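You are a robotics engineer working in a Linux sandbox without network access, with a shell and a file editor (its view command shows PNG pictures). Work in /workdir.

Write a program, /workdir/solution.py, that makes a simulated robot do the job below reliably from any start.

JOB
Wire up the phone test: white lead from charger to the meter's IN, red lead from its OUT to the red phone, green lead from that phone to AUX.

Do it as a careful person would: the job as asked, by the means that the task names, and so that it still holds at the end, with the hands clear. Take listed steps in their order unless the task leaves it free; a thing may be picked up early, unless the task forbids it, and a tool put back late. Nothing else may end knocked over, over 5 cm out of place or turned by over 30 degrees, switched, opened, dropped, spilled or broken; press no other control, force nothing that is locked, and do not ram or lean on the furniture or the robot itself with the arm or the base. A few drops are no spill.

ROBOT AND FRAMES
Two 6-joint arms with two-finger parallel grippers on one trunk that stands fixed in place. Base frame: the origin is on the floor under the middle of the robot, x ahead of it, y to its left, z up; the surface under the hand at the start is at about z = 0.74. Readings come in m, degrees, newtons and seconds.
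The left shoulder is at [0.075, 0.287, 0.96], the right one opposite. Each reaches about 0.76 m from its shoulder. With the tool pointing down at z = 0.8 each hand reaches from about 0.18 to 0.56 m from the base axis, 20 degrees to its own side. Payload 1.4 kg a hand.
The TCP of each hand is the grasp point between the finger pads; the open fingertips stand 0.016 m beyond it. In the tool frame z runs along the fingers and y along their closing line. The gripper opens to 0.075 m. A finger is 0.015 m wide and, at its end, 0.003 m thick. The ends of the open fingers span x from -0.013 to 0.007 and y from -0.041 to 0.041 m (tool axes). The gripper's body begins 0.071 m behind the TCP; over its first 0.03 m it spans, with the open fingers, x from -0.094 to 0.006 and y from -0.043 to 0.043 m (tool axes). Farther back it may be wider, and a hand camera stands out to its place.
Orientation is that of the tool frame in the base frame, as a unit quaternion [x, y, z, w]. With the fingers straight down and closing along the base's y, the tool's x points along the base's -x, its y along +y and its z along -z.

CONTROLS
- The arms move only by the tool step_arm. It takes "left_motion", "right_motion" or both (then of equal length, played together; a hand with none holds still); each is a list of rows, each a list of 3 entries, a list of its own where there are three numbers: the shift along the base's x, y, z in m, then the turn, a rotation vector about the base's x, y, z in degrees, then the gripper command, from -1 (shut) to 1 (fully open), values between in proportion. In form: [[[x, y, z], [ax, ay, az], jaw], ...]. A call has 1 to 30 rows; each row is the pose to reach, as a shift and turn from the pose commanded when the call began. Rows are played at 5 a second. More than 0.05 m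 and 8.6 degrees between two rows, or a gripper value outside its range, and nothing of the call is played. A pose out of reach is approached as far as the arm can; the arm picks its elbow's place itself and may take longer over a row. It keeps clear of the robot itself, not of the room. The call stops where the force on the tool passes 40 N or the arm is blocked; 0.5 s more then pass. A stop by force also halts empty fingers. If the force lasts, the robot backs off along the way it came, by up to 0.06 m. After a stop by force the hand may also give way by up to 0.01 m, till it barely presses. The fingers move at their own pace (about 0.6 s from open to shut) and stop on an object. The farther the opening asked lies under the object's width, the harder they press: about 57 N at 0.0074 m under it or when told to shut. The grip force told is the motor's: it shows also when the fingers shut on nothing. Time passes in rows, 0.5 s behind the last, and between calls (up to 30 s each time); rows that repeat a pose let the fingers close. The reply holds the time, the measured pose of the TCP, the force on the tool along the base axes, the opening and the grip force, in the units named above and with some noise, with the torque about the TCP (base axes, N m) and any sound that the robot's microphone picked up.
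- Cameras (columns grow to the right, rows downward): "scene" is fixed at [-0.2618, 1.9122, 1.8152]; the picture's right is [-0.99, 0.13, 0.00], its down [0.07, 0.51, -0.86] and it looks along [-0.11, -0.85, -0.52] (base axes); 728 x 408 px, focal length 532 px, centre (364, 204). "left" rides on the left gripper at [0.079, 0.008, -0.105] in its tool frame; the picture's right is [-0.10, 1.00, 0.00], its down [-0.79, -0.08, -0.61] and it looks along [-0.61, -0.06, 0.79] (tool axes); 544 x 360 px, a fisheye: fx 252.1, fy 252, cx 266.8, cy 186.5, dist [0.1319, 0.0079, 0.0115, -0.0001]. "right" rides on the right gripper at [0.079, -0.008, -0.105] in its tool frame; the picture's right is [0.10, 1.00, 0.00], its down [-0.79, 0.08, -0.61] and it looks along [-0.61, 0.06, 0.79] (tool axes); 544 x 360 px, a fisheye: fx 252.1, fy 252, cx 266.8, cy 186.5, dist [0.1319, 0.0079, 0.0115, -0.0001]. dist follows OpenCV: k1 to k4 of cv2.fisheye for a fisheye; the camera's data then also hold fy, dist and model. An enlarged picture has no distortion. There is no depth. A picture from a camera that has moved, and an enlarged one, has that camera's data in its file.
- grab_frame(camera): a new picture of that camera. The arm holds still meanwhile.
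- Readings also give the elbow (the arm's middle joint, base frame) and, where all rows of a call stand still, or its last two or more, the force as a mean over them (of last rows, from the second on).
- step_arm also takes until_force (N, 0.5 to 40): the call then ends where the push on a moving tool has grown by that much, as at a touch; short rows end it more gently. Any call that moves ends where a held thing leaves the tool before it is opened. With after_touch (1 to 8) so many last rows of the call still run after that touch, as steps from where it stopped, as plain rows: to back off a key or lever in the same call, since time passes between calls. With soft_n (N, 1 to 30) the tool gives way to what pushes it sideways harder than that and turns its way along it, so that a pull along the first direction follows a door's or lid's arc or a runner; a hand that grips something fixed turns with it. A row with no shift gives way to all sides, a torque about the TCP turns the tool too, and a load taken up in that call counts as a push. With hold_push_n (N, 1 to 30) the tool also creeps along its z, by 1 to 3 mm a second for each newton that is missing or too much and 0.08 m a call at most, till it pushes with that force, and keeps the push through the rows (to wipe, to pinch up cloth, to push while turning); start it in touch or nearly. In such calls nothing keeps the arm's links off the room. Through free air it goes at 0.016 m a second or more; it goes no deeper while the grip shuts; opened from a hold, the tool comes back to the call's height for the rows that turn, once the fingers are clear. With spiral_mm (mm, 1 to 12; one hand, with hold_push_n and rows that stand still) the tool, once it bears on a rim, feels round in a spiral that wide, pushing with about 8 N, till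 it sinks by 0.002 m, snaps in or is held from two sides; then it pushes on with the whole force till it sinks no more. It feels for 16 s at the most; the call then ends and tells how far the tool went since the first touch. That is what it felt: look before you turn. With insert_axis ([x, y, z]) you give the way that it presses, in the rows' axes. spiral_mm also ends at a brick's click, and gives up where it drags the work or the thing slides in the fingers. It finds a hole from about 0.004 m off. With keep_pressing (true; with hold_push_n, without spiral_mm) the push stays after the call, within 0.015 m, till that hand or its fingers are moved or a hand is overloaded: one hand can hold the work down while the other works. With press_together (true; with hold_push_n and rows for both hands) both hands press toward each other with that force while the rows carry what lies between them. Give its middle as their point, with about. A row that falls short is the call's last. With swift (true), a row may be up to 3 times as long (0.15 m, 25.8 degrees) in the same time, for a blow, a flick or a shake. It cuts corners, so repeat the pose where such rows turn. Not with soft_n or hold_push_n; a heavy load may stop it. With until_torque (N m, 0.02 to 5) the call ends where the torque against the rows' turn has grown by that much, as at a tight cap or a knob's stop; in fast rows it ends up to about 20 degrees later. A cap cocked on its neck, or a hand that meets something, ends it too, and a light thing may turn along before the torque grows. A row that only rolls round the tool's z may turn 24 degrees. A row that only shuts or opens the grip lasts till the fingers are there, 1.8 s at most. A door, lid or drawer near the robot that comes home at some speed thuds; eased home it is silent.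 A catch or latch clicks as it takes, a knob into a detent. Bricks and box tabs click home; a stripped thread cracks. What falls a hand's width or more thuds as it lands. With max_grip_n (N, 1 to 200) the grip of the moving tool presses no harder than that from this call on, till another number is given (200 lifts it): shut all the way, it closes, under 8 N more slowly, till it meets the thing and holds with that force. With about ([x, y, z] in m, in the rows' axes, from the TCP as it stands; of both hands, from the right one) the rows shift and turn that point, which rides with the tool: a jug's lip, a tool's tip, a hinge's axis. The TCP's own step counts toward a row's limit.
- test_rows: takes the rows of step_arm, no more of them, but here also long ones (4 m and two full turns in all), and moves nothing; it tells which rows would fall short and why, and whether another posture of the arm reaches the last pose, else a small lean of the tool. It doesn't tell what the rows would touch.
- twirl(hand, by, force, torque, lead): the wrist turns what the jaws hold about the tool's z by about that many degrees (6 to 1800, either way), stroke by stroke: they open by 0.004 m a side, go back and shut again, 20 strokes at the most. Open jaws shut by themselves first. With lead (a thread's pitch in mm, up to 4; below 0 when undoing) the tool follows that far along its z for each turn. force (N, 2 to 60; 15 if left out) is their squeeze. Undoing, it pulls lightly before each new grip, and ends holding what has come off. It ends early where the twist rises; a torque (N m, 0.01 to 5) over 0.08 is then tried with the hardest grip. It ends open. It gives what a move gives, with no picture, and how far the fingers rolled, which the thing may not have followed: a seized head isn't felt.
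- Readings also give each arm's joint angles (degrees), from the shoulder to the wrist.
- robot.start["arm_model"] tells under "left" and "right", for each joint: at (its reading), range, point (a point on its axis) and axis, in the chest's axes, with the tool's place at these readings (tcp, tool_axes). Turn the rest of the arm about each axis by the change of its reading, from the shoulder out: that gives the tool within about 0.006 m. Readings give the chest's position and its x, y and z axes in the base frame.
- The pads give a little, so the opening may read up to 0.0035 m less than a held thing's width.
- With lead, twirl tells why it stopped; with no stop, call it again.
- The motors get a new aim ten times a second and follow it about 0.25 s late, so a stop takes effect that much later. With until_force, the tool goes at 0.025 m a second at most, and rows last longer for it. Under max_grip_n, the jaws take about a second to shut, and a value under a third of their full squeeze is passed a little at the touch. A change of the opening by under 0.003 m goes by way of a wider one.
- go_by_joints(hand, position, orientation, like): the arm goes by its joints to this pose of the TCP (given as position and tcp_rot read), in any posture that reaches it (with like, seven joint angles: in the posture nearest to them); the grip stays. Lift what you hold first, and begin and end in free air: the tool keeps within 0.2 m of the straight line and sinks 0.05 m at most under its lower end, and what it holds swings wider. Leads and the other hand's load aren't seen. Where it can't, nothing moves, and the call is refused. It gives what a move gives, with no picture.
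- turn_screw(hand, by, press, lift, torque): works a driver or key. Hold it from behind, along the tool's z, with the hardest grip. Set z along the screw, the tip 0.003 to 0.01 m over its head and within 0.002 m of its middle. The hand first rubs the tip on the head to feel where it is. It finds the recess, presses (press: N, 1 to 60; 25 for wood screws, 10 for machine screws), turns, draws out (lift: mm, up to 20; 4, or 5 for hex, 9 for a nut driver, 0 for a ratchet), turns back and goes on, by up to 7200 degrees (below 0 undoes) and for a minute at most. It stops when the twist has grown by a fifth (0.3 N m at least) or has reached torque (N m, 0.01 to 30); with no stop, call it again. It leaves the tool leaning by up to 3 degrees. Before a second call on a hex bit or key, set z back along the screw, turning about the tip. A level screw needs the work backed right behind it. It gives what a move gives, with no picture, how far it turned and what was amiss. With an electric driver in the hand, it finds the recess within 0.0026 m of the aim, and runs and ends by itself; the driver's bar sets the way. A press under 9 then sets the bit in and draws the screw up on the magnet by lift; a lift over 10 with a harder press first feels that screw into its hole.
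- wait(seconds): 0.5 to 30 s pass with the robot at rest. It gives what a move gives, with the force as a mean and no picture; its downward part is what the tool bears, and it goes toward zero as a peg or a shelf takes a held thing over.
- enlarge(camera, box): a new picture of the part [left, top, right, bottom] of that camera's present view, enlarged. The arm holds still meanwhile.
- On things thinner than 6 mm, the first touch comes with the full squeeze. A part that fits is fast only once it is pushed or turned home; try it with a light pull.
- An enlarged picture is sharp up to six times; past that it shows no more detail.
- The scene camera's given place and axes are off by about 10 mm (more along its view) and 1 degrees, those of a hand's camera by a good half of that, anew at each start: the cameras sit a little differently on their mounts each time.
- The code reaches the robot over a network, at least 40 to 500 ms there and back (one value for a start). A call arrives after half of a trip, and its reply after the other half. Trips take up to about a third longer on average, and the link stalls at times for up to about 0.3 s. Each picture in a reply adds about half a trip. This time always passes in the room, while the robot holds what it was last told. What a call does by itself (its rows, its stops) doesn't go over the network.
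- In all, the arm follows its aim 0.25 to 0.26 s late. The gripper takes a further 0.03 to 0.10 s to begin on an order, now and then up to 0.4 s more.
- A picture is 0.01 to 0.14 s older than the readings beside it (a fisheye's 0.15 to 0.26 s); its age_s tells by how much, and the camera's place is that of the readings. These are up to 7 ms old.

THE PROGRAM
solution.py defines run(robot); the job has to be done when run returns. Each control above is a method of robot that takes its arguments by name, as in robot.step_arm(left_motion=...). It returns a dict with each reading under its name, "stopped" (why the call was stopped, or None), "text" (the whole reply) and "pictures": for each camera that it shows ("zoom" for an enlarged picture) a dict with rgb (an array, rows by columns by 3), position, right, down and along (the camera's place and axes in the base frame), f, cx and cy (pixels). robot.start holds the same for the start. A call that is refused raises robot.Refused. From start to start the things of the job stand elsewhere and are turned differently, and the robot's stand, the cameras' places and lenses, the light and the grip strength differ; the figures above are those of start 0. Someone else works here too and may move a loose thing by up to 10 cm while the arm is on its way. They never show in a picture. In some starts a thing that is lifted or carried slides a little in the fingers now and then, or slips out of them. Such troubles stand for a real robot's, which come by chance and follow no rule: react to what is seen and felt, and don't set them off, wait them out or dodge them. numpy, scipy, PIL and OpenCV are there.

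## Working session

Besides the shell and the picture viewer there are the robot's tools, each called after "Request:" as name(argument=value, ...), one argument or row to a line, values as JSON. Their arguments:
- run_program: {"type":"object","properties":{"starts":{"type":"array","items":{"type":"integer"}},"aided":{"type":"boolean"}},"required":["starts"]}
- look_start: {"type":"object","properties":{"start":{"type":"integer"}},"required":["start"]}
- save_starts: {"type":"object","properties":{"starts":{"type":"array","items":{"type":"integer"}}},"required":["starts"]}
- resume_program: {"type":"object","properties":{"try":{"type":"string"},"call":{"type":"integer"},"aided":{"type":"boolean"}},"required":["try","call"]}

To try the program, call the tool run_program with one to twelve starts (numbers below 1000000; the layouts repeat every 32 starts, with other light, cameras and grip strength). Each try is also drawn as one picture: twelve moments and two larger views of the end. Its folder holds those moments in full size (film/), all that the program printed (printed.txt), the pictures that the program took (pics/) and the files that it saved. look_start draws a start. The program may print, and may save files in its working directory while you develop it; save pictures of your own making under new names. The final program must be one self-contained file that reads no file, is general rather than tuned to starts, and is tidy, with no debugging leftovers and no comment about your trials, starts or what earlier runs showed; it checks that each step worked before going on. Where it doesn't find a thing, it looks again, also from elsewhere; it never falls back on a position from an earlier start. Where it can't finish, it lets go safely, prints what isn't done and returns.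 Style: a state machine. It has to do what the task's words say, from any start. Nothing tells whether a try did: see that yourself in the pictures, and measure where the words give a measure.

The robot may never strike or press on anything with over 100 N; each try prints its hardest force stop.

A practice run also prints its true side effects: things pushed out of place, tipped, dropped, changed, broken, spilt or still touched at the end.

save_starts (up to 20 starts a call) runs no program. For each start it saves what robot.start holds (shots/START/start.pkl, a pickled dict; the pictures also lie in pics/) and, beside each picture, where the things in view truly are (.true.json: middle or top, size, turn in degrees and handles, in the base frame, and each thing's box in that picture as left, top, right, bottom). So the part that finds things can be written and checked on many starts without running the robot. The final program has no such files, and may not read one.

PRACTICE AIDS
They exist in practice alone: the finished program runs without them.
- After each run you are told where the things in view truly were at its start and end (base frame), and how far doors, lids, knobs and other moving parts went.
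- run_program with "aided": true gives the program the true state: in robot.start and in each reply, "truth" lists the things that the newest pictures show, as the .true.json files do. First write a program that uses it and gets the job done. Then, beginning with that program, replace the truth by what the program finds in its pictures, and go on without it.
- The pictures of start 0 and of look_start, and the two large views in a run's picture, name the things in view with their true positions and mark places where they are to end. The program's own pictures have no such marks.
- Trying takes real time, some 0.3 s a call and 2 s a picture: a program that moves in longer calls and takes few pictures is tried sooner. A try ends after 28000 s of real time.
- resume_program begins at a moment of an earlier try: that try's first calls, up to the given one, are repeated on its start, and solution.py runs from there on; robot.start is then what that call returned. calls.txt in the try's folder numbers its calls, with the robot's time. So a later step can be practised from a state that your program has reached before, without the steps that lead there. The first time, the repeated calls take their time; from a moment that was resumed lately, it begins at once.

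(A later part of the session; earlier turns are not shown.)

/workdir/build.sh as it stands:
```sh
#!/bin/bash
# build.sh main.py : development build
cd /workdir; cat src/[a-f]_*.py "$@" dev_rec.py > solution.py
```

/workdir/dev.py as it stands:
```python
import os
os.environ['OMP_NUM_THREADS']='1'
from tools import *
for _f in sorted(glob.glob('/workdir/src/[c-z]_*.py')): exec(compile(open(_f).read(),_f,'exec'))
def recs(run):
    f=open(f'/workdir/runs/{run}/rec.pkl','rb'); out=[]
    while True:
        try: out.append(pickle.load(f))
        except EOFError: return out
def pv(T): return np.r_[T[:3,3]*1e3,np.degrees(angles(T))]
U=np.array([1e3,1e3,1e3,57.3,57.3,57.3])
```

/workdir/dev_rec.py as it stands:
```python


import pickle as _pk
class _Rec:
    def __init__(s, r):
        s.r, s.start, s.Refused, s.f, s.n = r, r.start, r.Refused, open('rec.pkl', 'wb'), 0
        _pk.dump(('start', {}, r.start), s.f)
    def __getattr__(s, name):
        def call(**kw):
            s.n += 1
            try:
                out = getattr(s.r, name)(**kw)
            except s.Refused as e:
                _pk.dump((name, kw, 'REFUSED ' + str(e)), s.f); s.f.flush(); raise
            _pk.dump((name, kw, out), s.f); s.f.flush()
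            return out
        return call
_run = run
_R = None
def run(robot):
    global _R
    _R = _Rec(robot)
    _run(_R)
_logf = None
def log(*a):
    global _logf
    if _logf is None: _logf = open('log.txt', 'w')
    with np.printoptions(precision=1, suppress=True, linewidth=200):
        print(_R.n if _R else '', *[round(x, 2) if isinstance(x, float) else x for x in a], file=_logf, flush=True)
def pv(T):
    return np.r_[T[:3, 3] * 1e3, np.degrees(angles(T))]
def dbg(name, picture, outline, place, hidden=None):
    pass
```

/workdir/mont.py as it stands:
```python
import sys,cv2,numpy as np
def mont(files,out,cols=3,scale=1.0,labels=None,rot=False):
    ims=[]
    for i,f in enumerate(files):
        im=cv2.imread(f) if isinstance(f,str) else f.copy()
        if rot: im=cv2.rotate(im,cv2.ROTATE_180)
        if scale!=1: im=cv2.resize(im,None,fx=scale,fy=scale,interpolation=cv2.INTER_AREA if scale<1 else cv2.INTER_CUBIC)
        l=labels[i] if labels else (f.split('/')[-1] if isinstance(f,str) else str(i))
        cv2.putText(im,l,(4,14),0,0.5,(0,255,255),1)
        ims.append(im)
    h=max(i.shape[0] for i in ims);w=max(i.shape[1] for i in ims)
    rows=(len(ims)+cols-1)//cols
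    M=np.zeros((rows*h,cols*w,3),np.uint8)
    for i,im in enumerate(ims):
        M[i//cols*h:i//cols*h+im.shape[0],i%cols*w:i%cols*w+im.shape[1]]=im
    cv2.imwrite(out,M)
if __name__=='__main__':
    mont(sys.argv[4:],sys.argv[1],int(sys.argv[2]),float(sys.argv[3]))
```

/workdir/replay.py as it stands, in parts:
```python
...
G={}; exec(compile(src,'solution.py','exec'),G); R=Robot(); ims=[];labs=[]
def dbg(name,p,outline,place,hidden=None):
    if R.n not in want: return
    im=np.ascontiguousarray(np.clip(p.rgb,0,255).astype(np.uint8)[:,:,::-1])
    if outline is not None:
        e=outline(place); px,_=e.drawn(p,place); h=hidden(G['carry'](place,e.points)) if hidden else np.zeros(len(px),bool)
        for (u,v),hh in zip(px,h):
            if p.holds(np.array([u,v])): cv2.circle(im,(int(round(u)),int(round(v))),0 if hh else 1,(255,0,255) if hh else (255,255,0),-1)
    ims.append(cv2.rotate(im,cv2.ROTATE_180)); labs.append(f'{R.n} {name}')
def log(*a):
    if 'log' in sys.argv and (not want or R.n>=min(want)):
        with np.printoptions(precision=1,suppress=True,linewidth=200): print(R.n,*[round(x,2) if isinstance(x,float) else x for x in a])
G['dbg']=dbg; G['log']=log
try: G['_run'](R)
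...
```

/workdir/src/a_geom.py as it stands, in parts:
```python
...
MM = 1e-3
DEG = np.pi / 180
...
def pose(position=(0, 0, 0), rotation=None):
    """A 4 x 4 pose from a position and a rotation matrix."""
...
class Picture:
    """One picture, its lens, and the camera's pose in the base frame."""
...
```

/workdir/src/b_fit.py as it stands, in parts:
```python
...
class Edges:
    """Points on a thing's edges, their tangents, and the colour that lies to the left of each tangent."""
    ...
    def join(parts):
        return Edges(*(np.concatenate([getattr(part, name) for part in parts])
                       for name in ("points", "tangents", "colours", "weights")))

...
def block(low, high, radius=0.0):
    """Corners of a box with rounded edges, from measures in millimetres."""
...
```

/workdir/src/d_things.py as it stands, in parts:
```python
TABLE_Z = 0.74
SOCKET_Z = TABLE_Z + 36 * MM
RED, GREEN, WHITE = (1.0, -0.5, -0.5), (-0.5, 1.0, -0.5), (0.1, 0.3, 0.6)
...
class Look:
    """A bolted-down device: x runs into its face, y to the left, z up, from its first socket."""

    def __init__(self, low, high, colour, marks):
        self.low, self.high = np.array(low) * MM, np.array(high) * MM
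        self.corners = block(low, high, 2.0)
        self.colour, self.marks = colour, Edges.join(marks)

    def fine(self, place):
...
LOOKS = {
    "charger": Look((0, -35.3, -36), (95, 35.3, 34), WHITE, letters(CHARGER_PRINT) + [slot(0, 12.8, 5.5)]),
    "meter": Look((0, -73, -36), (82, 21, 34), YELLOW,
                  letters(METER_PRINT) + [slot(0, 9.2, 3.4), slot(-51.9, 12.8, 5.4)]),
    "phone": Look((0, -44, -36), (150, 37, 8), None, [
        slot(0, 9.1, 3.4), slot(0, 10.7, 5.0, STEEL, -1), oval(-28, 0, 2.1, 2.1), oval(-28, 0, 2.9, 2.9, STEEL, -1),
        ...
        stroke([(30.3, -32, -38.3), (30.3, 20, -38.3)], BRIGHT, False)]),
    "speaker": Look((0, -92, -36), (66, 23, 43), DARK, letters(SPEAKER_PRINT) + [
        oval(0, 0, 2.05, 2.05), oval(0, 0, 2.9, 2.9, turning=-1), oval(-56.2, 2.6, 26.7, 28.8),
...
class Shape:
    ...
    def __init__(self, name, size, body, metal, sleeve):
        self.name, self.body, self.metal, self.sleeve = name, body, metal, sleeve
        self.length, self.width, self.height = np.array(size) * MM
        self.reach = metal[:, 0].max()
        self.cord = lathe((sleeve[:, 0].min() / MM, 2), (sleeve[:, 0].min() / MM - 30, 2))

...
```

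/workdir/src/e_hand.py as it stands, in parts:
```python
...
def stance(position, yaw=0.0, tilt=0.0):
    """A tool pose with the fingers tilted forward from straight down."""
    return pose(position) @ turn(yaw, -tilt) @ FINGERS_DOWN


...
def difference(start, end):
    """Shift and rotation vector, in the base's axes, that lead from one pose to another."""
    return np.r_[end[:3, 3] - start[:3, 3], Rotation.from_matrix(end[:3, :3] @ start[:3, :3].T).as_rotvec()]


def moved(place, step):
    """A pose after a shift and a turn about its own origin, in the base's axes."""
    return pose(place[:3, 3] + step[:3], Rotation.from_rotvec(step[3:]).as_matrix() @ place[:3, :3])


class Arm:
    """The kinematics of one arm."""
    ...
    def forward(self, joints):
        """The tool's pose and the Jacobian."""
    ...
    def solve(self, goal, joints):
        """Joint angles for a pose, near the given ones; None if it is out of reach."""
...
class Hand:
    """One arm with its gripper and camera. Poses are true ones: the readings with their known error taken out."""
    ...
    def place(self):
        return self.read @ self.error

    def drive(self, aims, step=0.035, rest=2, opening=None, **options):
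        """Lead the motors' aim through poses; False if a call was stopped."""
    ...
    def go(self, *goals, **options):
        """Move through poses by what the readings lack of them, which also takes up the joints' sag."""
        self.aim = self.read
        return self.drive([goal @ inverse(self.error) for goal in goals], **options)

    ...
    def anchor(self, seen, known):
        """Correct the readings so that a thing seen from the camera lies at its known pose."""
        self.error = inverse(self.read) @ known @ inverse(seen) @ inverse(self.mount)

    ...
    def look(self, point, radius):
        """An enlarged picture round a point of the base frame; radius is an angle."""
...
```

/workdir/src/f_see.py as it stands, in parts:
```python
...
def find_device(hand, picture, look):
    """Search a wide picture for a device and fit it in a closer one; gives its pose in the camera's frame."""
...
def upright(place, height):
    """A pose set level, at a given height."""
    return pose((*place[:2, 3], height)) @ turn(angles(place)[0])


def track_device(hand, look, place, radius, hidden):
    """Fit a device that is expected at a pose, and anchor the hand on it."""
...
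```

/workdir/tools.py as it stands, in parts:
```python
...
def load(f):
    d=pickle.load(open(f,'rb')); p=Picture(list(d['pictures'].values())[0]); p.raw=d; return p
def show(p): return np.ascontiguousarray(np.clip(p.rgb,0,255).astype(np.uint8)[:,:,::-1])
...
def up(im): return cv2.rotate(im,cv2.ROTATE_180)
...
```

```bash
cd /workdir && cat runs/011_start0/log.txt | cut -c1-220
```

```text
4 left True
7 left charger 1.0 [468.7 228.9 776.    0.2   0.    0. ]
10 left meter 1.0 [465.2  79.  776.    0.3   0.    0. ]
14 right True
17 right meter 0.99 [465.2  79.  776.    0.3   0.    0. ]
20 right phone 1.0 [ 464.  -115.   776.     0.6    0.     0. ]
23 right speaker 0.88 [ 457.9 -268.7  776.     0.7    0.     0. ]
26   guess 0.96 [344.2  68.7 745. ] 20.0
26   guess 0.93 [364.2 -45.3 745. ] 10.0
27  plug wide plug 0.98 115 [363.7  71.4 730.6  16.3   0.6   0.1]
27  grasp off [  46.4   -0.8 -154.8    4.5  -29.6   17. ] [-3.2, 2.6, -0.5]
29  plug 30 0.99 166 [365.9  68.8 742.9  16.9   0.8  -0.4]
29  grasp off [  7.4  -2.7 -33.4   0.9  -1.1   1. ] [-0.1, 0.5, 1.4]
31  plug 8 0.94 155 [365.5  67.6 744.6  16.9   0.8  -0.3]
31  grasp off [ 0.3 -0.8 -6.7 -0.2  0.  -0.3] [-2.0, 2.2, 1.8]
33  plug 0 0.95 156 [366.2  68.  744.5  16.9   0.8  -0.2]
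33  grasp off [-0.5  0.3 -1.  -0.2  0.  -0.3] [-1.9, 2.2, 1.0]
35  plug 0 0.93 153 [366.1  68.  744.5  16.9   0.8  -0.1]
35  grasp off [-0.9  0.7 -0.9 -0.1  0.2 -0.3] [-0.3, -0.2, 2.6]
37  plug 0 0.93 151 [366.9  69.3 744.1  17.1   0.8  -0.2]
38  width 14.4
40  held 1.0 93 [-0.6 -0.  -0.8 -0.   1.2 -0.1]
41   reached [-41.2   1.7   4.2   0.5  -0.    0. ]
42  held 1.0 93 [-0.9  0.  -0.7  0.1  1.4 -0.2]
43   device 1.0 462 [-5.8 -2.3  7.5 -0.1  0.1  0.1]
43   tip [-35.6   4.3  -3.7   0.6   0.1   0.2]
47   reached [-16.4  -0.5  -0.1  -0.2   0.3   0.1]
48  held 0.72 62 [-1.2  0.   2.8  0.3 -6.2 -0.2]
49   device 1.0 558 [ 0.3 -1.6  1.7  0.  -0.1 -0.1]
49   tip [-17.    0.9   3.1  -0.1  -7.3  -0. ]
53   reached [-7.   0.9 -2.2 -0.4  0.5  0.3]
54  held 1.0 94 [-0.8  0.  -0.7  0.2  1.3 -0.1]
55   device 1.0 564 [ 0.3  1.7 -0.4  0.1 -0.1 -0.1]
55   tip [-7.7 -0.2 -6.8 -0.3  8.1  0.3]
59   reached [-0.4 -1.4  1.7 -0.1 -0.4 -0.1]
60  held 0.87 83 [-0.3  0.  -1.   0.3  1.2 -0.2]
61   device 1.0 610 [ 0.1 -2.1 -0.2 -0.1  0.  -0.1]
61   tip [ 0.1  0.7  1.2  0.1 -0.5 -0.2]
65   reached [-3.7  1.5 -0.5 -0.1  0.4  0.5]
66  push 2.0 0 [-12.1   2.2  -0.8   0.    0.4   0.6] [-2.56, 2.59, 1.14] [] None
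67  push 4.0 0 [-9.4  1.6 -1.5  0.1  0.3  0.4] [-3.21, 2.41, 0.86] [] None
68  push 6.0 1 [-3.8  0.4  0.7  0.6 -0.3 -0.1] [-0.9, 0.57, 0.72] [] None
69  push 8.0 2 [ 0.4 -1.4  2.2  0.6 -0.7 -0.3] [-3.35, 2.31, 0.78] [] None
71   device 1.0 630 [ 1.4  2.3 -0.4 -0.  -0.   0.3]
71   seen 0.89 [-1.8 -3.2  2.3  0.4 -0.  -0.2] [-0.5  0.1 -0.9  0.3  1.8 -0.1]
72  push 10.0 4 [ 1.5 -0.3  2.1  0.7 -0.5 -0.5] [-6.76, 0.89, 1.83] [] None
73  push 11.6 6 [ 2.4 -0.1  1.7  0.6 -0.2 -0.3] [-9.26, 1.38, 2.44] [] None
75   device 1.0 630 [ 3.4  3.1  0.3 -0.  -0.3  0.5]
75   seen 0.92 [-1.8 -3.2  1.5  0.2  0.7 -0.2] [-0.5  0.1 -0.9  0.3  1.8 -0.1]
76  push 11.6 8 [ 2.8  0.1  2.3  0.5 -0.3 -0.3] [-10.44, 1.64, 1.31] [] None
77  push 11.6 10 [ 3.2 -0.   2.8  0.5 -0.4 -0.3] [-10.31, 1.32, 0.77] [] None
79   device 1.0 630 [ 4.1  3.2  1.1 -0.1 -0.5  0.6]
79   seen 0.89 [-1.8 -3.2  1.4  0.1  0.7 -0.2] [-0.5  0.1 -0.9  0.3  1.8 -0.1]
80  push 11.6 13 [ 4.2 -0.1  3.3  0.6 -0.5 -0.3] [-12.29, 0.78, -0.49] [] None
81  push 11.6 16 [ 5.2  0.1  4.1  0.7 -0.6 -0.5] [-16.04, 1.43, -0.8] [] None
83   device 1.0 630 [ 6.1  3.4  2.1 -0.2 -0.8  0.7]
83   seen 0.92 [-1.9 -3.3  1.5 -0.   0.7 -0.1] [-0.7  0.1 -0.8  0.3  1.8 -0.1]
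84  push 11.6 8 [ 2.6 -0.5  2.3  0.3 -0.4 -0.4] [-9.16, 1.11, 1.07] [] None
85  push 11.6 0 [-0.1 -0.4 -0.1  0.1  0.1 -0.3] [-3.44, 2.35, 0.91] [] None
87   device 1.0 611 [ 1.3  2.7 -0.5  0.   0.   0.2]
87   seen 0.92 [-1.9 -2.5  0.4  0.   0.8 -0.1] [-0.5  0.1 -0.9  0.3  1.8 -0.1]
93   guess 0.96 [373.4 -45.3 745. ] 20.0
93   guess 0.67 [432.4  14.7 745. ] -20.0
93   guess 0.55 [352.4  35.7 745. ] -10.0
93   guess 0.54 [353.4 -50.3 745. ] 20.0
94  plug small plug 1.0 94 [385.8 -42.1 743.3  15.9   0.2  -0.2]
94  grasp off [  72.7   28.1 -142.7    4.1  -30.    14.2] [-2.1, -1.5, -0.4]
96  plug 30 0.99 152 [388.5 -43.6 735.1  16.2   0.1  -0.3]
96  grasp off [  4.8  -3.4 -39.2  -0.5  -0.9   1.1] [0.5, 0.7, 2.0]
98  plug 8 0.99 127 [388.9 -44.5 743.7  16.   -0.3  -0.3]
98  grasp off [ 0.5 -1.7 -8.1 -0.1 -0.1 -0.3] [-0.4, 0.3, 1.9]
100  plug 0 0.99 122 [388.4 -43.9 743.9  16.1  -0.3  -0.3]
100  grasp off [ 0.1  0.8 -0.2  0.1  0.1 -0.2] [-0.2, 0.3, 1.5]
101  width 11.5
103  held 0.96 55 [ 0.7 -0.1 -0.1  0.  -1.3 -0.3]
104   reached [-39.5  -1.6   1.8   0.6  -0.2  -0.1]
105  held 0.96 53 [ 0.6 -0.1 -0.1  0.2 -1.2 -0.4]
106   device 0.97 147 [-2.8  1.8  6.1 -0.5 -0.4  0. ]
106   tip [-36.7  -3.8  -4.3   0.8   0.4   0.2]
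110   reached [-15.7  -0.2  -1.4  -0.2   0.3  -0.1]
111  held 0.96 55 [ 0.5 -0.  -0.   0.4 -1.2 -0.5]
112   device 1.0 251 [ 0.9  0.  -0.7 -0.1  0.  -0. ]
112   tip [-16.7  -0.2  -0.8  -0.    0.2  -0.1]
116   reached [-4.4  0.2  0.2 -0.1 -0.1 -0. ]
117  held 0.97 56 [ 0.5 -0.  -0.   0.4 -1.2 -0.5]
118   device 1.0 256 [ 0.1 -0.3  0.   0.   0.1  0.1]
118   tip [-4.8  0.1 -0.1 -0.1 -0.2 -0.2]
122   reached [-3.4  0.2 -0.8  0.4  0.1  0. ]
123  held 0.97 56 [ 0.5  0.  -0.1  0.5 -1.2 -0.5]
124   device 1.0 254 [-0.1  1.1  0.3  0.1  0.   0. ]
124   tip [-3.1 -0.8 -1.3  0.3  0.2 -0.1]
128   reached [-2.5 -0.5 -0.3 -0.1  0.1 -0.1]
129  push 2.0 0 [-6.3 -0.8  0.9 -0.3 -0.1  0. ] [-3.29, -2.16, 0.91] [] None
130  push 4.0 0 [-5.2  0.3  0.5 -0.2 -0.2  0. ] [-3.18, -1.74, 0.97] [] None
131  push 6.0 1 [-0.2  1.2  2.2 -0.5 -0.8  0.1] [-1.77, -1.01, 0.33] [] None
132  push 8.0 2 [ 0.3  0.5  1.6 -0.6 -0.1  0.1] [-5.32, -0.57, 1.45] [] None
134   device 1.0 303 [ 2.  -2.   0.1 -0.1 -0.2 -0.3]
134   seen 0.97 [-1.8  2.8  1.4 -0.2  0.2  0.1] [ 0.3  0.  -0.   0.6 -1.  -0.4]
135  push 9.0 4 [ 1.   0.2  0.9 -0.6  0.1  0.2] [-6.58, 0.33, 2.55] [] None
136  push 9.0 6 [ 1.3  1.1  1.7 -0.6 -0.1  0.2] [-6.2, -0.62, 0.51] [] None
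138   device 1.0 298 [ 3.1 -1.6  0.9  0.1 -0.4 -0.3]
138   seen 0.97 [-1.7  2.7  0.6 -0.2  0.3  0.1] [ 0.4  0.  -0.   0.6 -1.1 -0.4]
139  push 9.0 8 [ 2.4  1.5  1.6 -0.7 -0.2  0.2] [-11.01, -2.07, 0.75] [] None
140  push 9.0 10 [ 2.9  1.   2.4 -0.7 -0.3  0.2] [-10.25, 0.01, -0.44] [] None
142   device 1.0 299 [ 4.6 -2.2  1.8  0.2 -0.6 -0.5]
142   seen 0.96 [-1.7  2.9  0.7 -0.1  0.4  0.1] [ 0.3  0.  -0.   0.6 -1.  -0.4]
143  push 9.0 13 [ 3.9  1.6  2.9 -0.7 -0.5  0.4] [-13.37, -1.11, -0.12] [] None
144  push 9.0 16 [ 4.9  1.8  3.5 -0.8 -0.6  0.4] [-16.3, -0.97, -0.9] [] None
146   device 1.0 301 [ 6.5 -1.5  2.6  0.3 -1.  -0.6]
146   seen 0.96 [-1.5  3.2  1.  -0.1  0.2  0.2] [ 0.4  0.  -0.   0.6 -1.2 -0.4]
147  push 9.0 8 [ 2.2  1.3  2.1 -0.6 -0.4  0.2] [-6.29, 1.1, 0.92] [] None
148  push 9.0 0 [-0.3  0.8  0.4 -0.4  0.2  0.1] [-3.69, -1.61, 0.17] [] None
150   device 1.0 291 [ 1.3 -2.2  0.1 -0.1 -0.1 -0.2]
150   seen 0.96 [-1.9  2.5  0.2 -0.1  0.3  0.3] [ 0.4  0.  -0.   0.6 -1.2 -0.4]
156   guess 0.94 [ 352.  -212.5  745. ] -20.0
156   guess 0.81 [372.  -92.5 745. ] -10.0
156   guess 0.72 [ 333.  -441.5  745. ] -20.0
156   guess 0.7 [ 333.  -205.5  745. ] 160.0
157  plug jack plug 0.95 87 [ 370.3 -214.5  735.2  -15.3   -0.2    0.1]
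157  grasp off [  61.1   19.  -151.7   -4.1  -30.5  -15.9] [-3.0, -1.1, -1.1]
159  plug 30 0.99 149 [ 363.1 -215.5  744.5  -14.6    0.5   -0.7]
159  grasp off [ -7.4  -1.5 -31.1  -0.3   0.1   0.3] [0.7, -0.4, 2.0]
161  plug 8 0.99 128 [ 364.3 -215.   744.1  -14.7   -0.3    0.2]
161  grasp off [-0.4  0.7 -7.9 -0.  -0.1  0.1] [-0.7, 0.2, 1.4]
163  plug 0 0.99 118 [ 364.5 -216.5  743.9  -15.    -0.2   -0.2]
163  grasp off [ 1.9  0.8 -1.8  0.8 -0.3 -0. ] [-7.4, -1.4, 20.8]
165  plug 0 1.0 118 [ 364.5 -216.6  743.8  -15.     0.    -0. ]
165  grasp off [ 2.   0.8 -1.8  0.7 -0.2 -0. ] [-10.7, 1.3, 30.2]
167  plug 0 1.0 118 [ 363.3 -217.3  742.8  -15.1    0.4   -0.2]
168  width 17.7
170  held 0.99 42 [ 0.8  0.4 -1.7  1.   0.2 -0.1]
171   reached [-43.6  -2.   -1.   -0.9   1.    0.2]
172  held 1.0 44 [ 1.1  0.5 -1.8  0.9  0.  -0.1]
173   device 0.86 209 [-5.1 -3.   7.6 -1.  -0.   0.5]
173   tip [-37.9   1.4  -8.7  -1.3   0.9   1.1]
176   reached [-14.8   0.3  -0.2   0.1   0.    0.1]
177  held 1.0 44 [ 0.8  0.4 -1.7  0.8  0.  -0.1]
178   device 0.87 324 [ 1.1 -1.6 -0.1 -0.1 -0.  -0.2]
178   tip [-15.9   1.2   0.    0.1   0.    0.3]
182   reached [-6.4 -0.2 -0.9  0.2  0.3 -0. ]
183  held 1.0 45 [ 0.6  0.4 -1.6  0.7  0.  -0.1]
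184   device 0.8 346 [ 0.9  1.5  0.5  0.  -0.1  0.1]
184   tip [-7.2 -1.9 -1.4 -0.1  0.3 -0.2]
188   reached [-0.6  0.5  0.6  0.2 -0.3 -0.1]
189  held 1.0 45 [ 0.5  0.4 -1.5  0.7  0.1 -0.1]
190   device 0.86 342 [-0.1  0.4 -0.3  0.1  0.  -0. ]
190   tip [-0.8 -0.3  0.7  0.1 -0.2 -0.2]
193   reached [-2.  -0.2 -0.2  0.   0.1 -0. ]
194  push 2.0 0 [-13.1  -0.2   0.5   0.1  -0.1   0.1] [-3.54, -0.21, 0.8] ['stops so far1, the hardest at 40 N'] None
195  push 4.0 0 [-11.6   0.4   1.2   0.1  -0.1   0.1] [-3.46, -0.03, 1.01] ['stops so far1, the hardest at 40 N'] None
196  push 6.0 1 [-7.1  0.2  2.1 -0.  -0.4  0.1] [-3.1, -0.11, 1.2] ['stops so far1, the hardest at 40 N'] None
197  push 8.0 2 [-1.   0.4  4.   0.  -1.5  0.3] [-0.67, 0.3, 1.39] ['stops so far1, the hardest at 40 N'] None
199   device 1.0 389 [ 2.1 -1.3  1.3  1.7  0.1 -0.7]
199   seen 1.0 [-3.4  1.5  2.8  0.7 -1.5 -1.4] [ 0.4  0.4 -1.5  0.7  0.2 -0.1]
200  push 10.0 4 [-0.2  0.4  4.7 -0.1 -1.1  0.3] [-6.42, 0.29, 1.29] ['stops so far1, the hardest at 40 N'] None
201  push 12.0 6 [ 0.2  0.9  4.6  0.  -0.8  0.3] [-7.39, -0.17, 2.73] ['stops so far1, the hardest at 40 N'] None
203   device 1.0 394 [ 3.5 -0.7  2.1  1.7 -0.1 -0.8]
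203   seen 1.0 [-3.3  1.5  2.4  0.7 -0.6 -1.4] [ 0.4  0.4 -1.5  0.7  0.1 -0.1]
204  push 14.0 8 [ 1.3  0.9  4.4 -0.1 -0.8  0.3] [-10.85, -0.63, 2.49] ['stops so far1, the hardest at 40 N'] None
205  push 16.0 10 [ 2.2  0.8  4.6 -0.1 -0.3  0.4] [-17.85, -1.04, 3.72] ['stops so far1, the hardest at 40 N'] None
207   device 0.87 345 [ 4.8 -1.   1.7  0.4 -0.5 -0.4]
207   seen 1.0 [-2.5  1.6  2.9  0.2  0.1 -0.1] [ 0.4  0.4 -1.4  0.7  0.1 -0.1]
208  push 16.0 13 [ 3.5  0.8  5.2 -0.1 -0.5  0.2] [-18.86, -1.06, 0.91] ['stops so far1, the hardest at 40 N'] None
209  push 16.0 16 [ 4.2  0.6  6.  -0.2 -0.8  0.3] [-20.65, -0.74, -1.54] ['stops so far1, the hardest at 40 N'] None
211   device 0.86 344 [ 6.9 -1.3  3.1  0.2 -0.9 -0.4]
211   seen 1.0 [-2.4  1.6  3.   0.1  0.2  0.1] [ 0.3  0.3 -1.4  0.7  0.1 -0.1]
212  push 16.0 8 [ 1.4  0.6  4.1 -0.1 -0.2  0.2] [-9.89, -0.05, 3.26] ['stops so far1, the hardest at 40 N'] None
213  push 16.0 0 [-1.8  0.9  0.5 -0.   0.4  0.2] [-2.34, -0.1, 1.41] ['stops so far1, the hardest at 40 N'] None
215   device 0.86 330 [ 1.  -1.2  0.3  0.2  0.  -0.2]
215   seen 1.0 [-3.1  1.7  0.1  0.2  0.5  0.1] [ 0.3  0.4 -1.4  0.7  0.  -0.1]
```

```bash
cd /workdir && python replay.py 011_start0 48 60 61 82 83 90 145 146 153 210 211 218 && python - <<'EOF'
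from dev import *
R=recs('011_start0')
print(R[162][2]['text'][-420:]); print(R[164][2]['text'][-420:])
im=cv2.imread('view/a.png'); ims=[up(show(Picture(R[n][2]['pictures']['zoom']))) for n in (90,153,218)]
mont(ims,'view/b.png',4,0.62); b=cv2.imread('view/b.png'); im[-b.shape[0]:,-3*b.shape[0]:]=b[:,:3*b.shape[0]]; cv2.imwrite('view/a.png',im)
EOF
```

```text
[-7.4, -1.4, 20.8]
right_mean force: [-7.4, -0.77, 19.23]
right_torque: [-0.02, 0.02, -0.06]
right_width: 0.0245
right_finger_force: 0.6
right_joint angles: [21.2, 21.0, 0.0, 142.7, -7.0, 106.6, 34.3]
right_elbow: [0.1667, -0.2588, 1.206]
right joints allow a turn about the tool's z of: [80.0, -160.0]
chest position: [-0.0002, 0.0001, 0.96]
chest axes: [[1.0, 0.0, 0.0004], [0.0, 1.0, -0.0001], [-0.0004, 0.0001, 1.0]]
[-10.7, 1.3, 30.2]
right_mean force: [-9.54, 1.66, 29.33]
right_torque: [-0.22, 0.13, -0.19]
right_width: 0.0245
right_finger_force: 0.4
right_joint angles: [21.1, 21.1, 0.0, 142.9, -7.5, 106.5, 34.3]
right_elbow: [0.1667, -0.2588, 1.206]
right joints allow a turn about the tool's z of: [80.0, -160.0]
chest position: [-0.0003, 0.0002, 0.96]
chest axes: [[1.0, 0.0, 0.0006], [0.0, 1.0, -0.0002], [-0.0006, 0.0002, 1.0]]
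```

View /workdir/view/a.png

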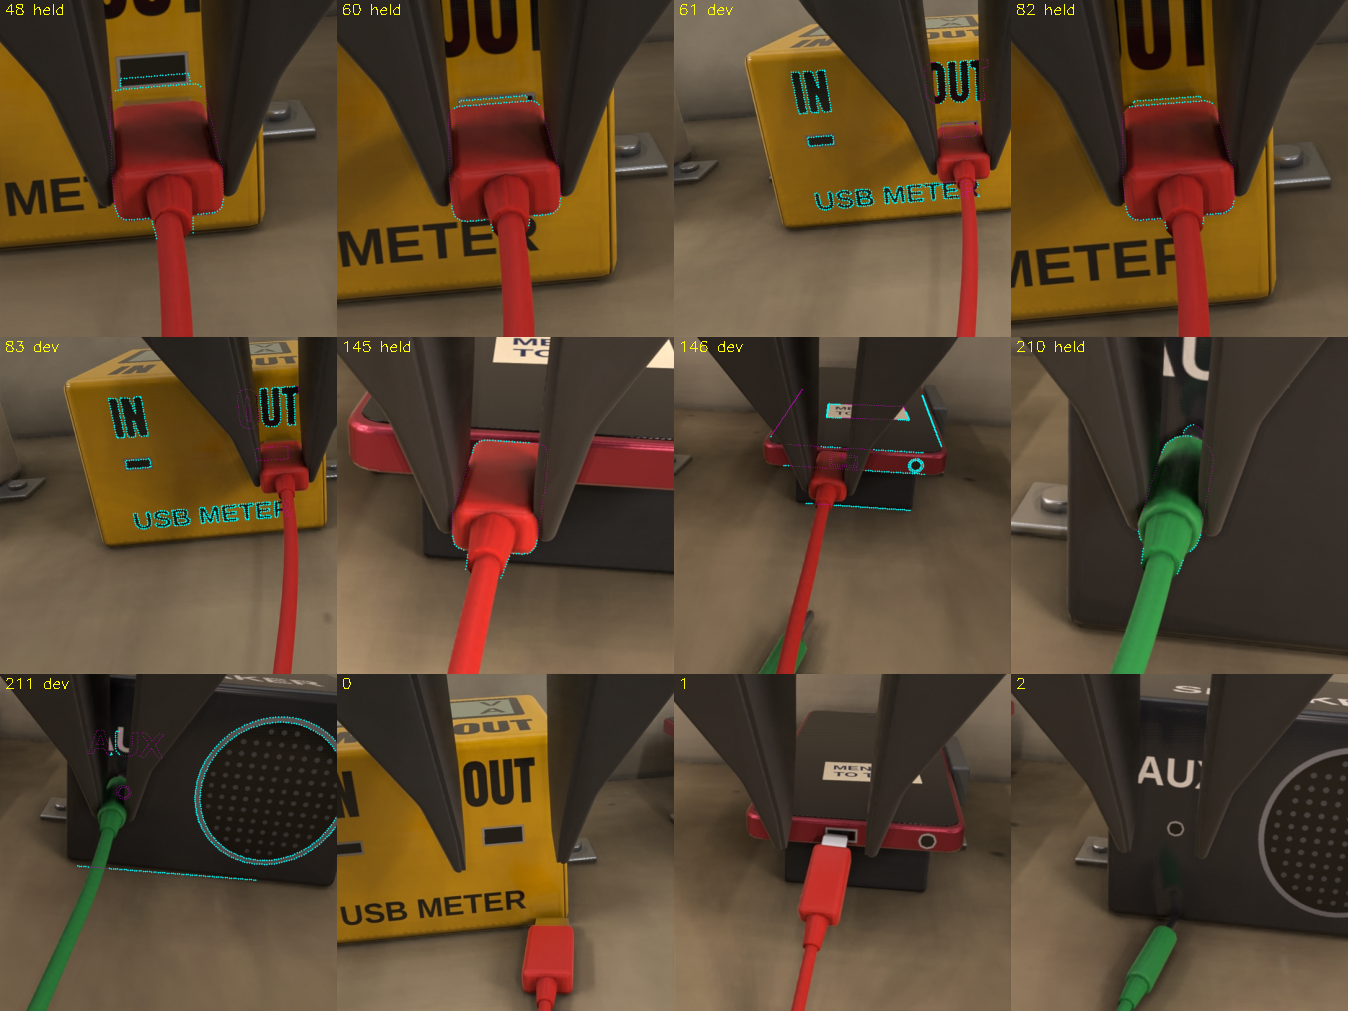

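```bash
cd /workdir && cat > x_side.py <<'EOF'


def run(robot):
    log(list(robot.start))
    start = dict(robot.start)
    if "left" not in start.get("pictures", {}):
        start["pictures"] = {"left": robot.grab_frame(camera="left")["pictures"]["left"]}
    robot.start = start
    hand = Hand(robot, "left")
    hand.go(stance((0.44, 0.10, 0.93), -90 * DEG, 30 * DEG), stance((0.44, -0.03, 0.86), -90 * DEG, 30 * DEG), rest=3)
    p = hand.look((0.46, -0.262, 0.78), 0.1)
    p = hand.look((0.46, -0.262, 0.78), 0.4)
EOF
./build.sh x_side.py
```

```text
(no output)
```

Request:
resume_program(
  try="runs/011_start0",
  call=209,
  aided=true,
)

```text
start 0: the program ran to its end; ended at 269 s after 4 calls; force stops 1, the hardest at 41 N; side effects: tr green lead b is still touched; picture: runs/012_start0/film.png
truly, at the start (base frame, m): white lead middle [0.38, 0.304, 0.742]; white wide plug middle [0.497, 0.314, 0.744], turned -113.0 degrees; white small plug middle [0.441, 0.213, 0.744], turned -113.0 degrees; red lead middle [0.276, -0.009, 0.742]; red wide plug middle [0.36, 0.076, 0.744], turned -73.0 degrees; red small plug middle [0.382, -0.042, 0.744], turned -74.0 degrees; green lead middle [0.287, -0.127, 0.742]; green jack plug middle [0.406, -0.099, 0.744], turned -105.0 degrees; green jack plug middle [0.362, -0.211, 0.744], turned -105.0 degrees; burnt charging board middle [0.3, 0.44, 0.743], turned -90.0 degrees
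truly, at the end (base frame, m): white lead middle [0.38, 0.304, 0.742]; white wide plug middle [0.497, 0.314, 0.744], turned -113.0 degrees; white small plug middle [0.441, 0.213, 0.744], turned -113.0 degrees; red lead middle [0.355, -0.047, 0.743]; red wide plug middle [0.448, 0.028, 0.744], turned -86.0 degrees; red small plug middle [0.455, -0.109, 0.744], turned -90.0 degrees; green lead middle [0.336, -0.193, 0.754]; green jack plug middle [0.407, -0.095, 0.745], turned -85.0 degrees; green jack plug middle [0.451, -0.269, 0.787], turned -90.0 degrees
```

```bash
cd /workdir && cat runs/012_start0/log.txt | cut -c1-600; python - <<'EOF'
from dev import *
R=recs('012_start0')
mont([up(show(Picture(R[n][2]['pictures']['zoom']))) for n in (3,4)],'view/a.png',2,1.2)
print([t for t in R[3][2]['truth'] if 'jack' in t['name']])
EOF
```

```text
0 ['stopped', 'text', 't', 'left_position', 'left_tcp_rot', 'left_ft_force', 'left_mean force', 'left_torque', 'left_width', 'left_finger_force', 'left_joint angles', 'left_elbow', 'right_position', 'right_tcp_rot', 'right_ft_force', 'right_mean force', 'right_torque', 'right_width', 'right_finger_force', 'right_joint angles', 'right_elbow', "right joints allow a turn about the tool's z of", 'chest position', 'chest axes', 'stops so far', 'truth', 'pictures', 'arm_model']
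[{'name': 'green jack plug', 'centre': [0.407, -0.095, 0.745], 'size': [0.009, 0.009, 0.049], 'yaw': -85.0, 'tilt': 90, 'foot_top_z': [0.739, 0.75]}, {'name': 'green jack plug', 'centre': [0.451, -0.269, 0.787], 'size': [0.009, 0.009, 0.049], 'yaw': -90.0, 'tilt': 90, 'foot_top_z': [0.782, 0.792]}]
```

View /workdir/view/a.png

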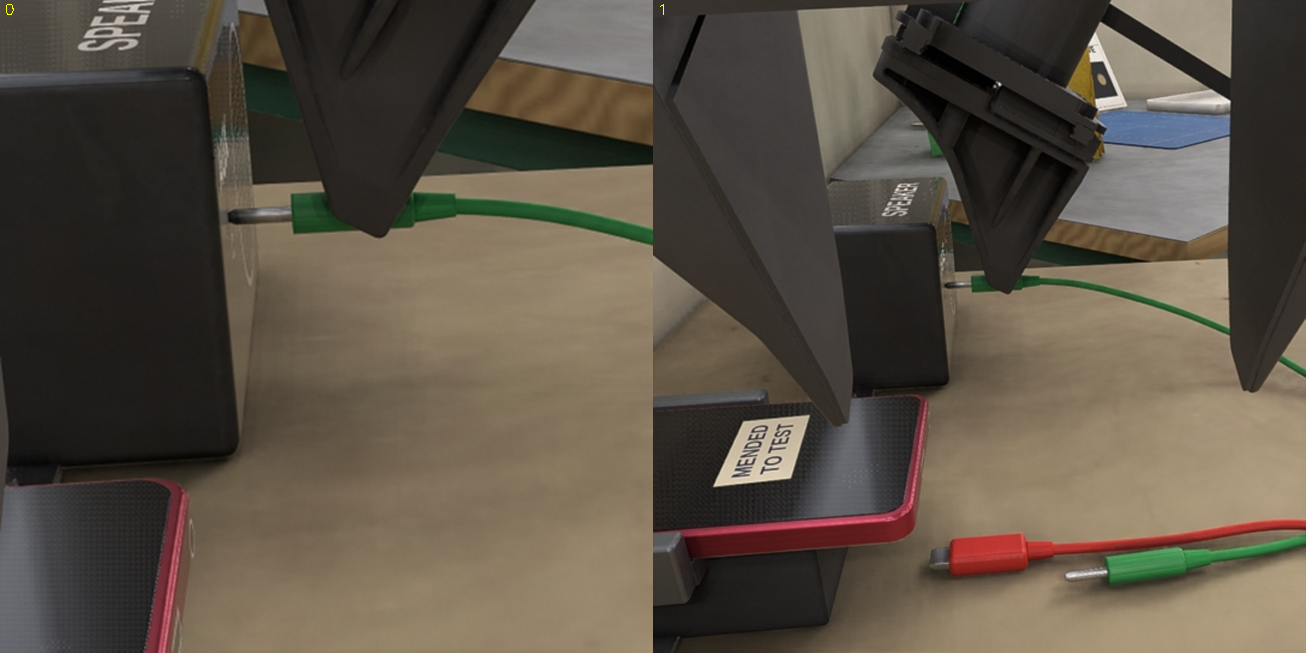

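```bash
cd /workdir && cat > sc.py <<'EOF'
import sys,re,pickle,numpy as np
src=open('replay.py').read()
src=src.replace("G['dbg']=dbg","""last={}
def dbg(name,p,outline,place,hidden=None):
    last[name]=place
    if name=='dev' and R.n in want:
        T=G['inverse'](place)@last['held']; cam=G['inverse'](place)[:3,3]
        reach=9.1 if R.n<90 else 6.5 if R.n<155 else 14
        tip=G['carry'](T,(reach/1e3,0,0)); s=(tip[0]-cam[0])/-cam[0]
        print(R.n,'cam',(cam*1e3).round(1),'tip',(tip*1e3).round(1),'scale',s.round(4),'tip after',((tip-cam+cam*s)*1e3).round(1))
G['dbg']=dbg""")
exec(src)
EOF
python sc.py 011_start0 71 75 79 83 134 138 142 146 199 203 207 211
```

```text
71 cam [-151.2  -51.5   59. ] tip [  7.3 -55.1   2.3] scale 1.0483 tip after [  0.  -57.5   5.2]
75 cam [-150.4  -51.    60. ] tip [  7.3 -55.1   1.4] scale 1.0485 tip after [  0.  -57.6   4.3]
79 cam [-150.4  -50.6   59.9] tip [  7.3 -55.1   1.3] scale 1.0485 tip after [  0.  -57.6   4.2]
83 cam [-150.4  -50.7   60. ] tip [  7.2 -55.2   1.4] scale 1.0478 tip after [  0.  -57.6   4.3]
134 cam [-143.2   -9.2   66.1] tip [4.7 2.7 1.4] scale 1.0326 tip after [0.  2.4 3.5]
138 cam [-142.9   -9.3   65.8] tip [4.8 2.7 0.6] scale 1.0335 tip after [0.  2.4 2.8]
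142 cam [-142.7   -9.2   66. ] tip [4.8 2.9 0.7] scale 1.0334 tip after [0.  2.6 2.9]
146 cam [-142.7   -9.    66.1] tip [5.  3.2 1. ] scale 1.0353 tip after [0.  2.9 3.3]
199 cam [-148.1  -10.7   61.5] tip [10.6  1.7  3.2] scale 1.0717 tip after [-0.   0.9  7.6]
203 cam [-147.   -10.7   63.5] tip [10.7  1.7  2.5] scale 1.0726 tip after [0.  0.9 7.1]
207 cam [-145.4  -10.9   65.6] tip [11.5  1.6  2.8] scale 1.0792 tip after [0.  0.7 8. ]
211 cam [-145.3  -10.9   65.8] tip [11.6  1.6  3. ] scale 1.0796 tip after [0.  0.8 8.2]
```

```bash
cd /workdir && python - <<'EOF'
s=open('src/d_things.py').read()
s=s.replace('''    def __init__(self, low, high, colour, marks):
        self.low, self.high = np.array(low) * MM, np.array(high) * MM
        self.corners = block(low, high, 2.0)
        self.colour, self.marks = colour, Edges.join(marks)
''','''    def __init__(self, scale, low, high, colour, marks):
        self.low, self.high = np.array(low) * MM * scale, np.array(high) * MM * scale
        self.corners = block(low, high, 2.0) * scale
        self.colour, self.marks = colour, Edges.join(marks)
        self.marks.points *= scale
        self.scale = scale
''')
s=s.replace('"charger": Look(','"charger": Look(1.045, ').replace('"meter": Look(','"meter": Look(1.048, ').replace('"phone": Look(','"phone": Look(1.034, ').replace('"speaker": Look(','"speaker": Look(1.079, ')
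s=s.replace('TABLE_Z + 36 * MM','TABLE_Z + 40 * MM')
open('src/d_things.py','w').write(s)
EOF
cat > x_hys.py <<'EOF'


def park(hand):
    sign = 1 if hand.side == "left" else -1
    hand.go(pose((0, 0, max(0, 0.88 - hand.place[2, 3]))) @ hand.place, stance((0.30, sign * 0.38, 1.0), 0, 15 * DEG))
def run(robot):
    import pickle
    hands = {s: Hand(robot, s) for s in ("left", "right")}
    out = {}
    park(hands["right"])
    for s, name, y in (("left", "meter", 0.08),):
        hand = hands[s]
        hand.go(stance((0.35, y, 0.91), 0, 35 * DEG), rest=3)
        wide = hand.look((0.51, y, SOCKET_Z), 0.6)
        fit = find_device(hand, wide, LOOKS[name])
        dev = upright(wide.place @ fit.place, SOCKET_Z)
        hand.anchor(fit.place, dev)
        hand.go(dev @ stance((-0.06, -0.025, 0.05), 0, 30 * DEG), dev @ stance((-0.06, -0.025, 0.015), 0, 30 * DEG), rest=3)
        track_device(hand, LOOKS[name], dev, 0.015, hand.hides)
        base, q0 = hand.aim, hand.joints
        T0 = hand.arm.forward(q0)[0]
        unit_ = np.radians([0.08, 0.08, 0.08, 0.2, 0.2, 0.2])
        rows = []
        def step(ks, rest=2):
            hand.drive([moved(base, difference(T0, hand.arm.forward(q0 + k * unit_)[0])) for k in ks], rest=rest)
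            first = hand.read
            track_device(hand, LOOKS[name], dev, 0.004, hand.hides)
            rows.append((ks[-1], hand.aim, first, hand.read, hand.place, hand.reply))
        for k in [*range(1, 9), *range(7, -9, -1), *range(-7, 5)]:
            step([k])
        for k in (0, 1, 2, 0, -1):
            step([k + a for a in (8, -6.5, 5.2, -4.2, 3.3, -2.6, 2, -1.5, 1, -0.5, 0)])
        for k in (0, 1, 2, 0, -1):
            step([k + a for a in (-10, -10, -8, -6, -4, -2, -1, 0)])
        out[s] = (rows, q0, vars(hand.arm))
        park(hand)
    pickle.dump(out, open("hys.pkl", "wb"))
EOF
./build.sh x_hys.py
```

```text
(no output)
```

Request:
run_program(
  starts=[0,6],
)

```text
start 0: the program ran to its end; ended at 117 s after 99 calls; force stops 0; side effects: none; picture: runs/013_start0/film.png
truly, at the start (base frame, m): white lead middle [0.38, 0.304, 0.742]; white wide plug middle [0.497, 0.314, 0.744], turned -113.0 degrees; white small plug middle [0.441, 0.213, 0.744], turned -113.0 degrees; red lead middle [0.276, -0.009, 0.742]; red wide plug middle [0.36, 0.076, 0.744], turned -73.0 degrees; red small plug middle [0.382, -0.042, 0.744], turned -74.0 degrees; green lead middle [0.287, -0.127, 0.742]; green jack plug middle [0.406, -0.099, 0.744], turned -105.0 degrees; green jack plug middle [0.362, -0.211, 0.744], turned -105.0 degrees; burnt charging board middle [0.3, 0.44, 0.743], turned -90.0 degrees
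truly, at the end (base frame, m): white lead middle [0.38, 0.304, 0.742]; white wide plug middle [0.497, 0.314, 0.744], turned -113.0 degrees; white small plug middle [0.441, 0.213, 0.744], turned -113.0 degrees; red lead middle [0.276, -0.009, 0.742]; red wide plug middle [0.36, 0.076, 0.744], turned -73.0 degrees; red small plug middle [0.382, -0.042, 0.744], turned -74.0 degrees; green lead middle [0.287, -0.127, 0.742]; green jack plug middle [0.406, -0.099, 0.744], turned -105.0 degrees; green jack plug middle [0.362, -0.211, 0.744], turned -105.0 degrees; burnt charging board middle [0.3, 0.44, 0.743], turned -90.0 degrees; new charging board middle [0.35, 0.55, 0.751], turned -90.0 degrees; board rest middle [0.35, 0.55, 0.744], turned -90.0 degrees

start 6: the program ran to its end; ended at 125 s after 99 calls; force stops 0; side effects: none; picture: runs/013_start6/film.png
truly, at the start (base frame, m): white lead middle [0.321, 0.162, 0.742]; white wide plug middle [0.439, 0.161, 0.744], turned -119.0 degrees; white small plug middle [0.372, 0.066, 0.744], turned -119.0 degrees; red lead middle [0.356, -0.022, 0.742]; red wide plug middle [0.451, 0.05, 0.744], turned -82.0 degrees; red small plug middle [0.455, -0.07, 0.744], turned -82.0 degrees; green lead middle [0.213, -0.255, 0.741]; green jack plug middle [0.287, -0.158, 0.744], turned -66.0 degrees; green jack plug middle [0.325, -0.272, 0.744], turned -66.0 degrees; burnt charging board middle [0.3, 0.39, 0.743], turned -90.0 degrees; new charging board middle [0.35, 0.5, 0.751], turned -90.0 degrees; board rest middle [0.35, 0.5, 0.744], turned -90.0 degrees; phone leaflet middle [0.566, 0.69, 0.882], turned -90.0 degrees
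truly, at the end (base frame, m): white lead middle [0.321, 0.162, 0.742]; white wide plug middle [0.439, 0.161, 0.744], turned -119.0 degrees; white small plug middle [0.372, 0.066, 0.744], turned -119.0 degrees; red lead middle [0.356, -0.022, 0.742]; red wide plug middle [0.451, 0.05, 0.744], turned -82.0 degrees; red small plug middle [0.455, -0.07, 0.744], turned -82.0 degrees; green lead middle [0.213, -0.255, 0.741]; green jack plug middle [0.287, -0.158, 0.744], turned -66.0 degrees; green jack plug middle [0.325, -0.272, 0.744], turned -66.0 degrees; burnt charging board middle [0.3, 0.39, 0.743], turned -90.0 degrees; new charging board middle [0.35, 0.5, 0.751], turned -90.0 degrees; board rest middle [0.35, 0.5, 0.744], turned -90.0 degrees; phone leaflet middle [0.566, 0.69, 0.882], turned -90.0 degrees
```

```bash
cd /workdir && cat > hys.py <<'EOF'
from dev import *
W=235
def plot(series,title):
    im=np.full((W,W,3),255,np.uint8); allx=np.concatenate([s[0] for s in series]); 
    lo,hi=allx.min(),allx.max(); m=(lo+hi)/2; r=(hi-lo)*0.75
    f=lambda x,y:(int((x-m)/r*W/2+W/2),int(W/2-(y-m)/r*W/2))
    cv2.line(im,f(m-r,m-r),f(m+r,m+r),(200,200,200))
    for x,y,c,line in series:
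        for i in range(len(x)):
            cv2.circle(im,f(x[i],y[i]),2 if line else 3,c,-1)
            if i and line: cv2.line(im,f(x[i-1],y[i-1]),f(x[i],y[i]),c)
    cv2.putText(im,title+f' +-{r:.2f}',(2,W-5),0,0.45,(0,0,0)); return im
ims=[]
for run in sys.argv[1:]:
    rows,q0,av=pickle.load(open(f'runs/{run}/hys.pkl','rb'))['left']; A=Arm.__new__(Arm); vars(A).update(av)
    T0,J=A.forward(q0); Q=np.degrees([[np.linalg.solve(J,difference(rows[0][1],T)) for T in r[1:5]] for r in rows])
    Q[:,3]-=(Q[:,3]-Q[:,2]).mean(0)
    for k in (2,3):
      for j in range(6):
        ims.append(plot([(Q[:36,0,j],Q[:36,k,j],(255,0,0),1),(Q[36:41,0,j],Q[36:41,k,j],(0,0,255),0),(Q[41:,0,j],Q[41:,k,j],(0,160,0),0)],f'J{j+1} '+'..RT'[k]))
    print('creep',np.abs(Q[:,2]-Q[:,1]).mean(0))
    for r in rows[36:]: print(r[0],difference(r[1],r[3])*U,difference(r[3],r[4])*U-difference(rows[36][3],rows[36][4])*U)
mont(ims,'view/a.png',6,1,['']*len(ims))
EOF
python hys.py 013_start0 013_start6
```

```text
creep [0.02 0.04 0.05 0.07 0.05 0.05]
0 [ 2.06  0.46 -2.34  0.37 -0.37  0.03] [0. 0. 0. 0. 0. 0.]
1 [ 2.54 -0.01 -1.58  0.32 -0.44 -0.03] [ 0.51  0.53  0.02 -0.03  0.03 -0.01]
2 [ 4.01 -1.67 -0.29  0.16 -0.61 -0.19] [ 0.91  0.89  0.14 -0.04 -0.02  0.05]
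0 [ 1.89 -0.09 -2.38  0.51 -0.31 -0.09] [ 0.42  0.74 -0.37  0.08  0.02 -0.01]
-1 [ 2.91  0.95 -1.67  0.42 -0.36  0.02] [ 0.12  0.02 -0.02  0.03 -0.   -0.05]
0 [ 2.88 -2.54  0.19 -0.27 -0.71 -0.94] [ 1.3   1.39  0.27 -0.08 -0.02  0.08]
1 [ 3.57 -2.76  1.38 -0.35 -0.51 -0.92] [ 1.69  1.7   0.63 -0.09 -0.02  0.15]
2 [ 2.53 -2.68 -0.36 -0.11 -0.51 -0.79] [ 1.91  2.1   1.14 -0.13 -0.07  0.16]
0 [ 3.92 -2.86  0.09 -0.49 -0.79 -1.05] [ 1.61  1.94  0.58 -0.08 -0.02  0.17]
-1 [ 3.98 -3.44  0.97 -0.4  -0.78 -0.97] [ 1.54  1.86  0.62 -0.08 -0.03  0.17]
creep [0.06 0.1  0.07 0.08 0.09 0.05]
0 [ 1.29  1.54  4.33  0.09 -0.91  0.86] [0. 0. 0. 0. 0. 0.]
1 [ 2.05 -0.82  5.12 -0.09 -1.11  0.56] [ 1.25  1.62  0.5  -0.06  0.03  0.21]
2 [ 2.83 -0.33  4.87 -0.14 -1.12  0.52] [ 0.91  1.1   0.33 -0.08  0.01  0.16]
0 [ 2.91 -1.36  6.14 -0.22 -1.37  0.53] [ 1.62  1.79  0.75 -0.07  0.05  0.22]
-1 [ 0.79  1.41  3.27  0.17 -0.99  0.74] [0.43 0.66 0.13 0.02 0.06 0.1 ]
0 [ 3.49 -3.08  6.92 -0.99 -1.19 -0.09] [ 1.65  1.3   1.14 -0.11  0.04  0.19]
1 [ 1.76 -1.77  5.53 -0.92 -1.05  0.2 ] [ 1.48  1.42  0.89 -0.08  0.06  0.18]
2 [ 1.81 -2.46  5.34 -0.85 -1.13  0.01] [ 1.51  1.52  0.67 -0.1   0.05  0.23]
0 [ 3.69 -3.18  6.64 -0.94 -1.3  -0.07] [ 1.55  1.25  1.44 -0.11  0.05  0.17]
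-1 [ 2.98 -2.24  5.66 -0.94 -0.94 -0.07] [ 1.37  1.45  1.13 -0.09  0.03  0.19]
```

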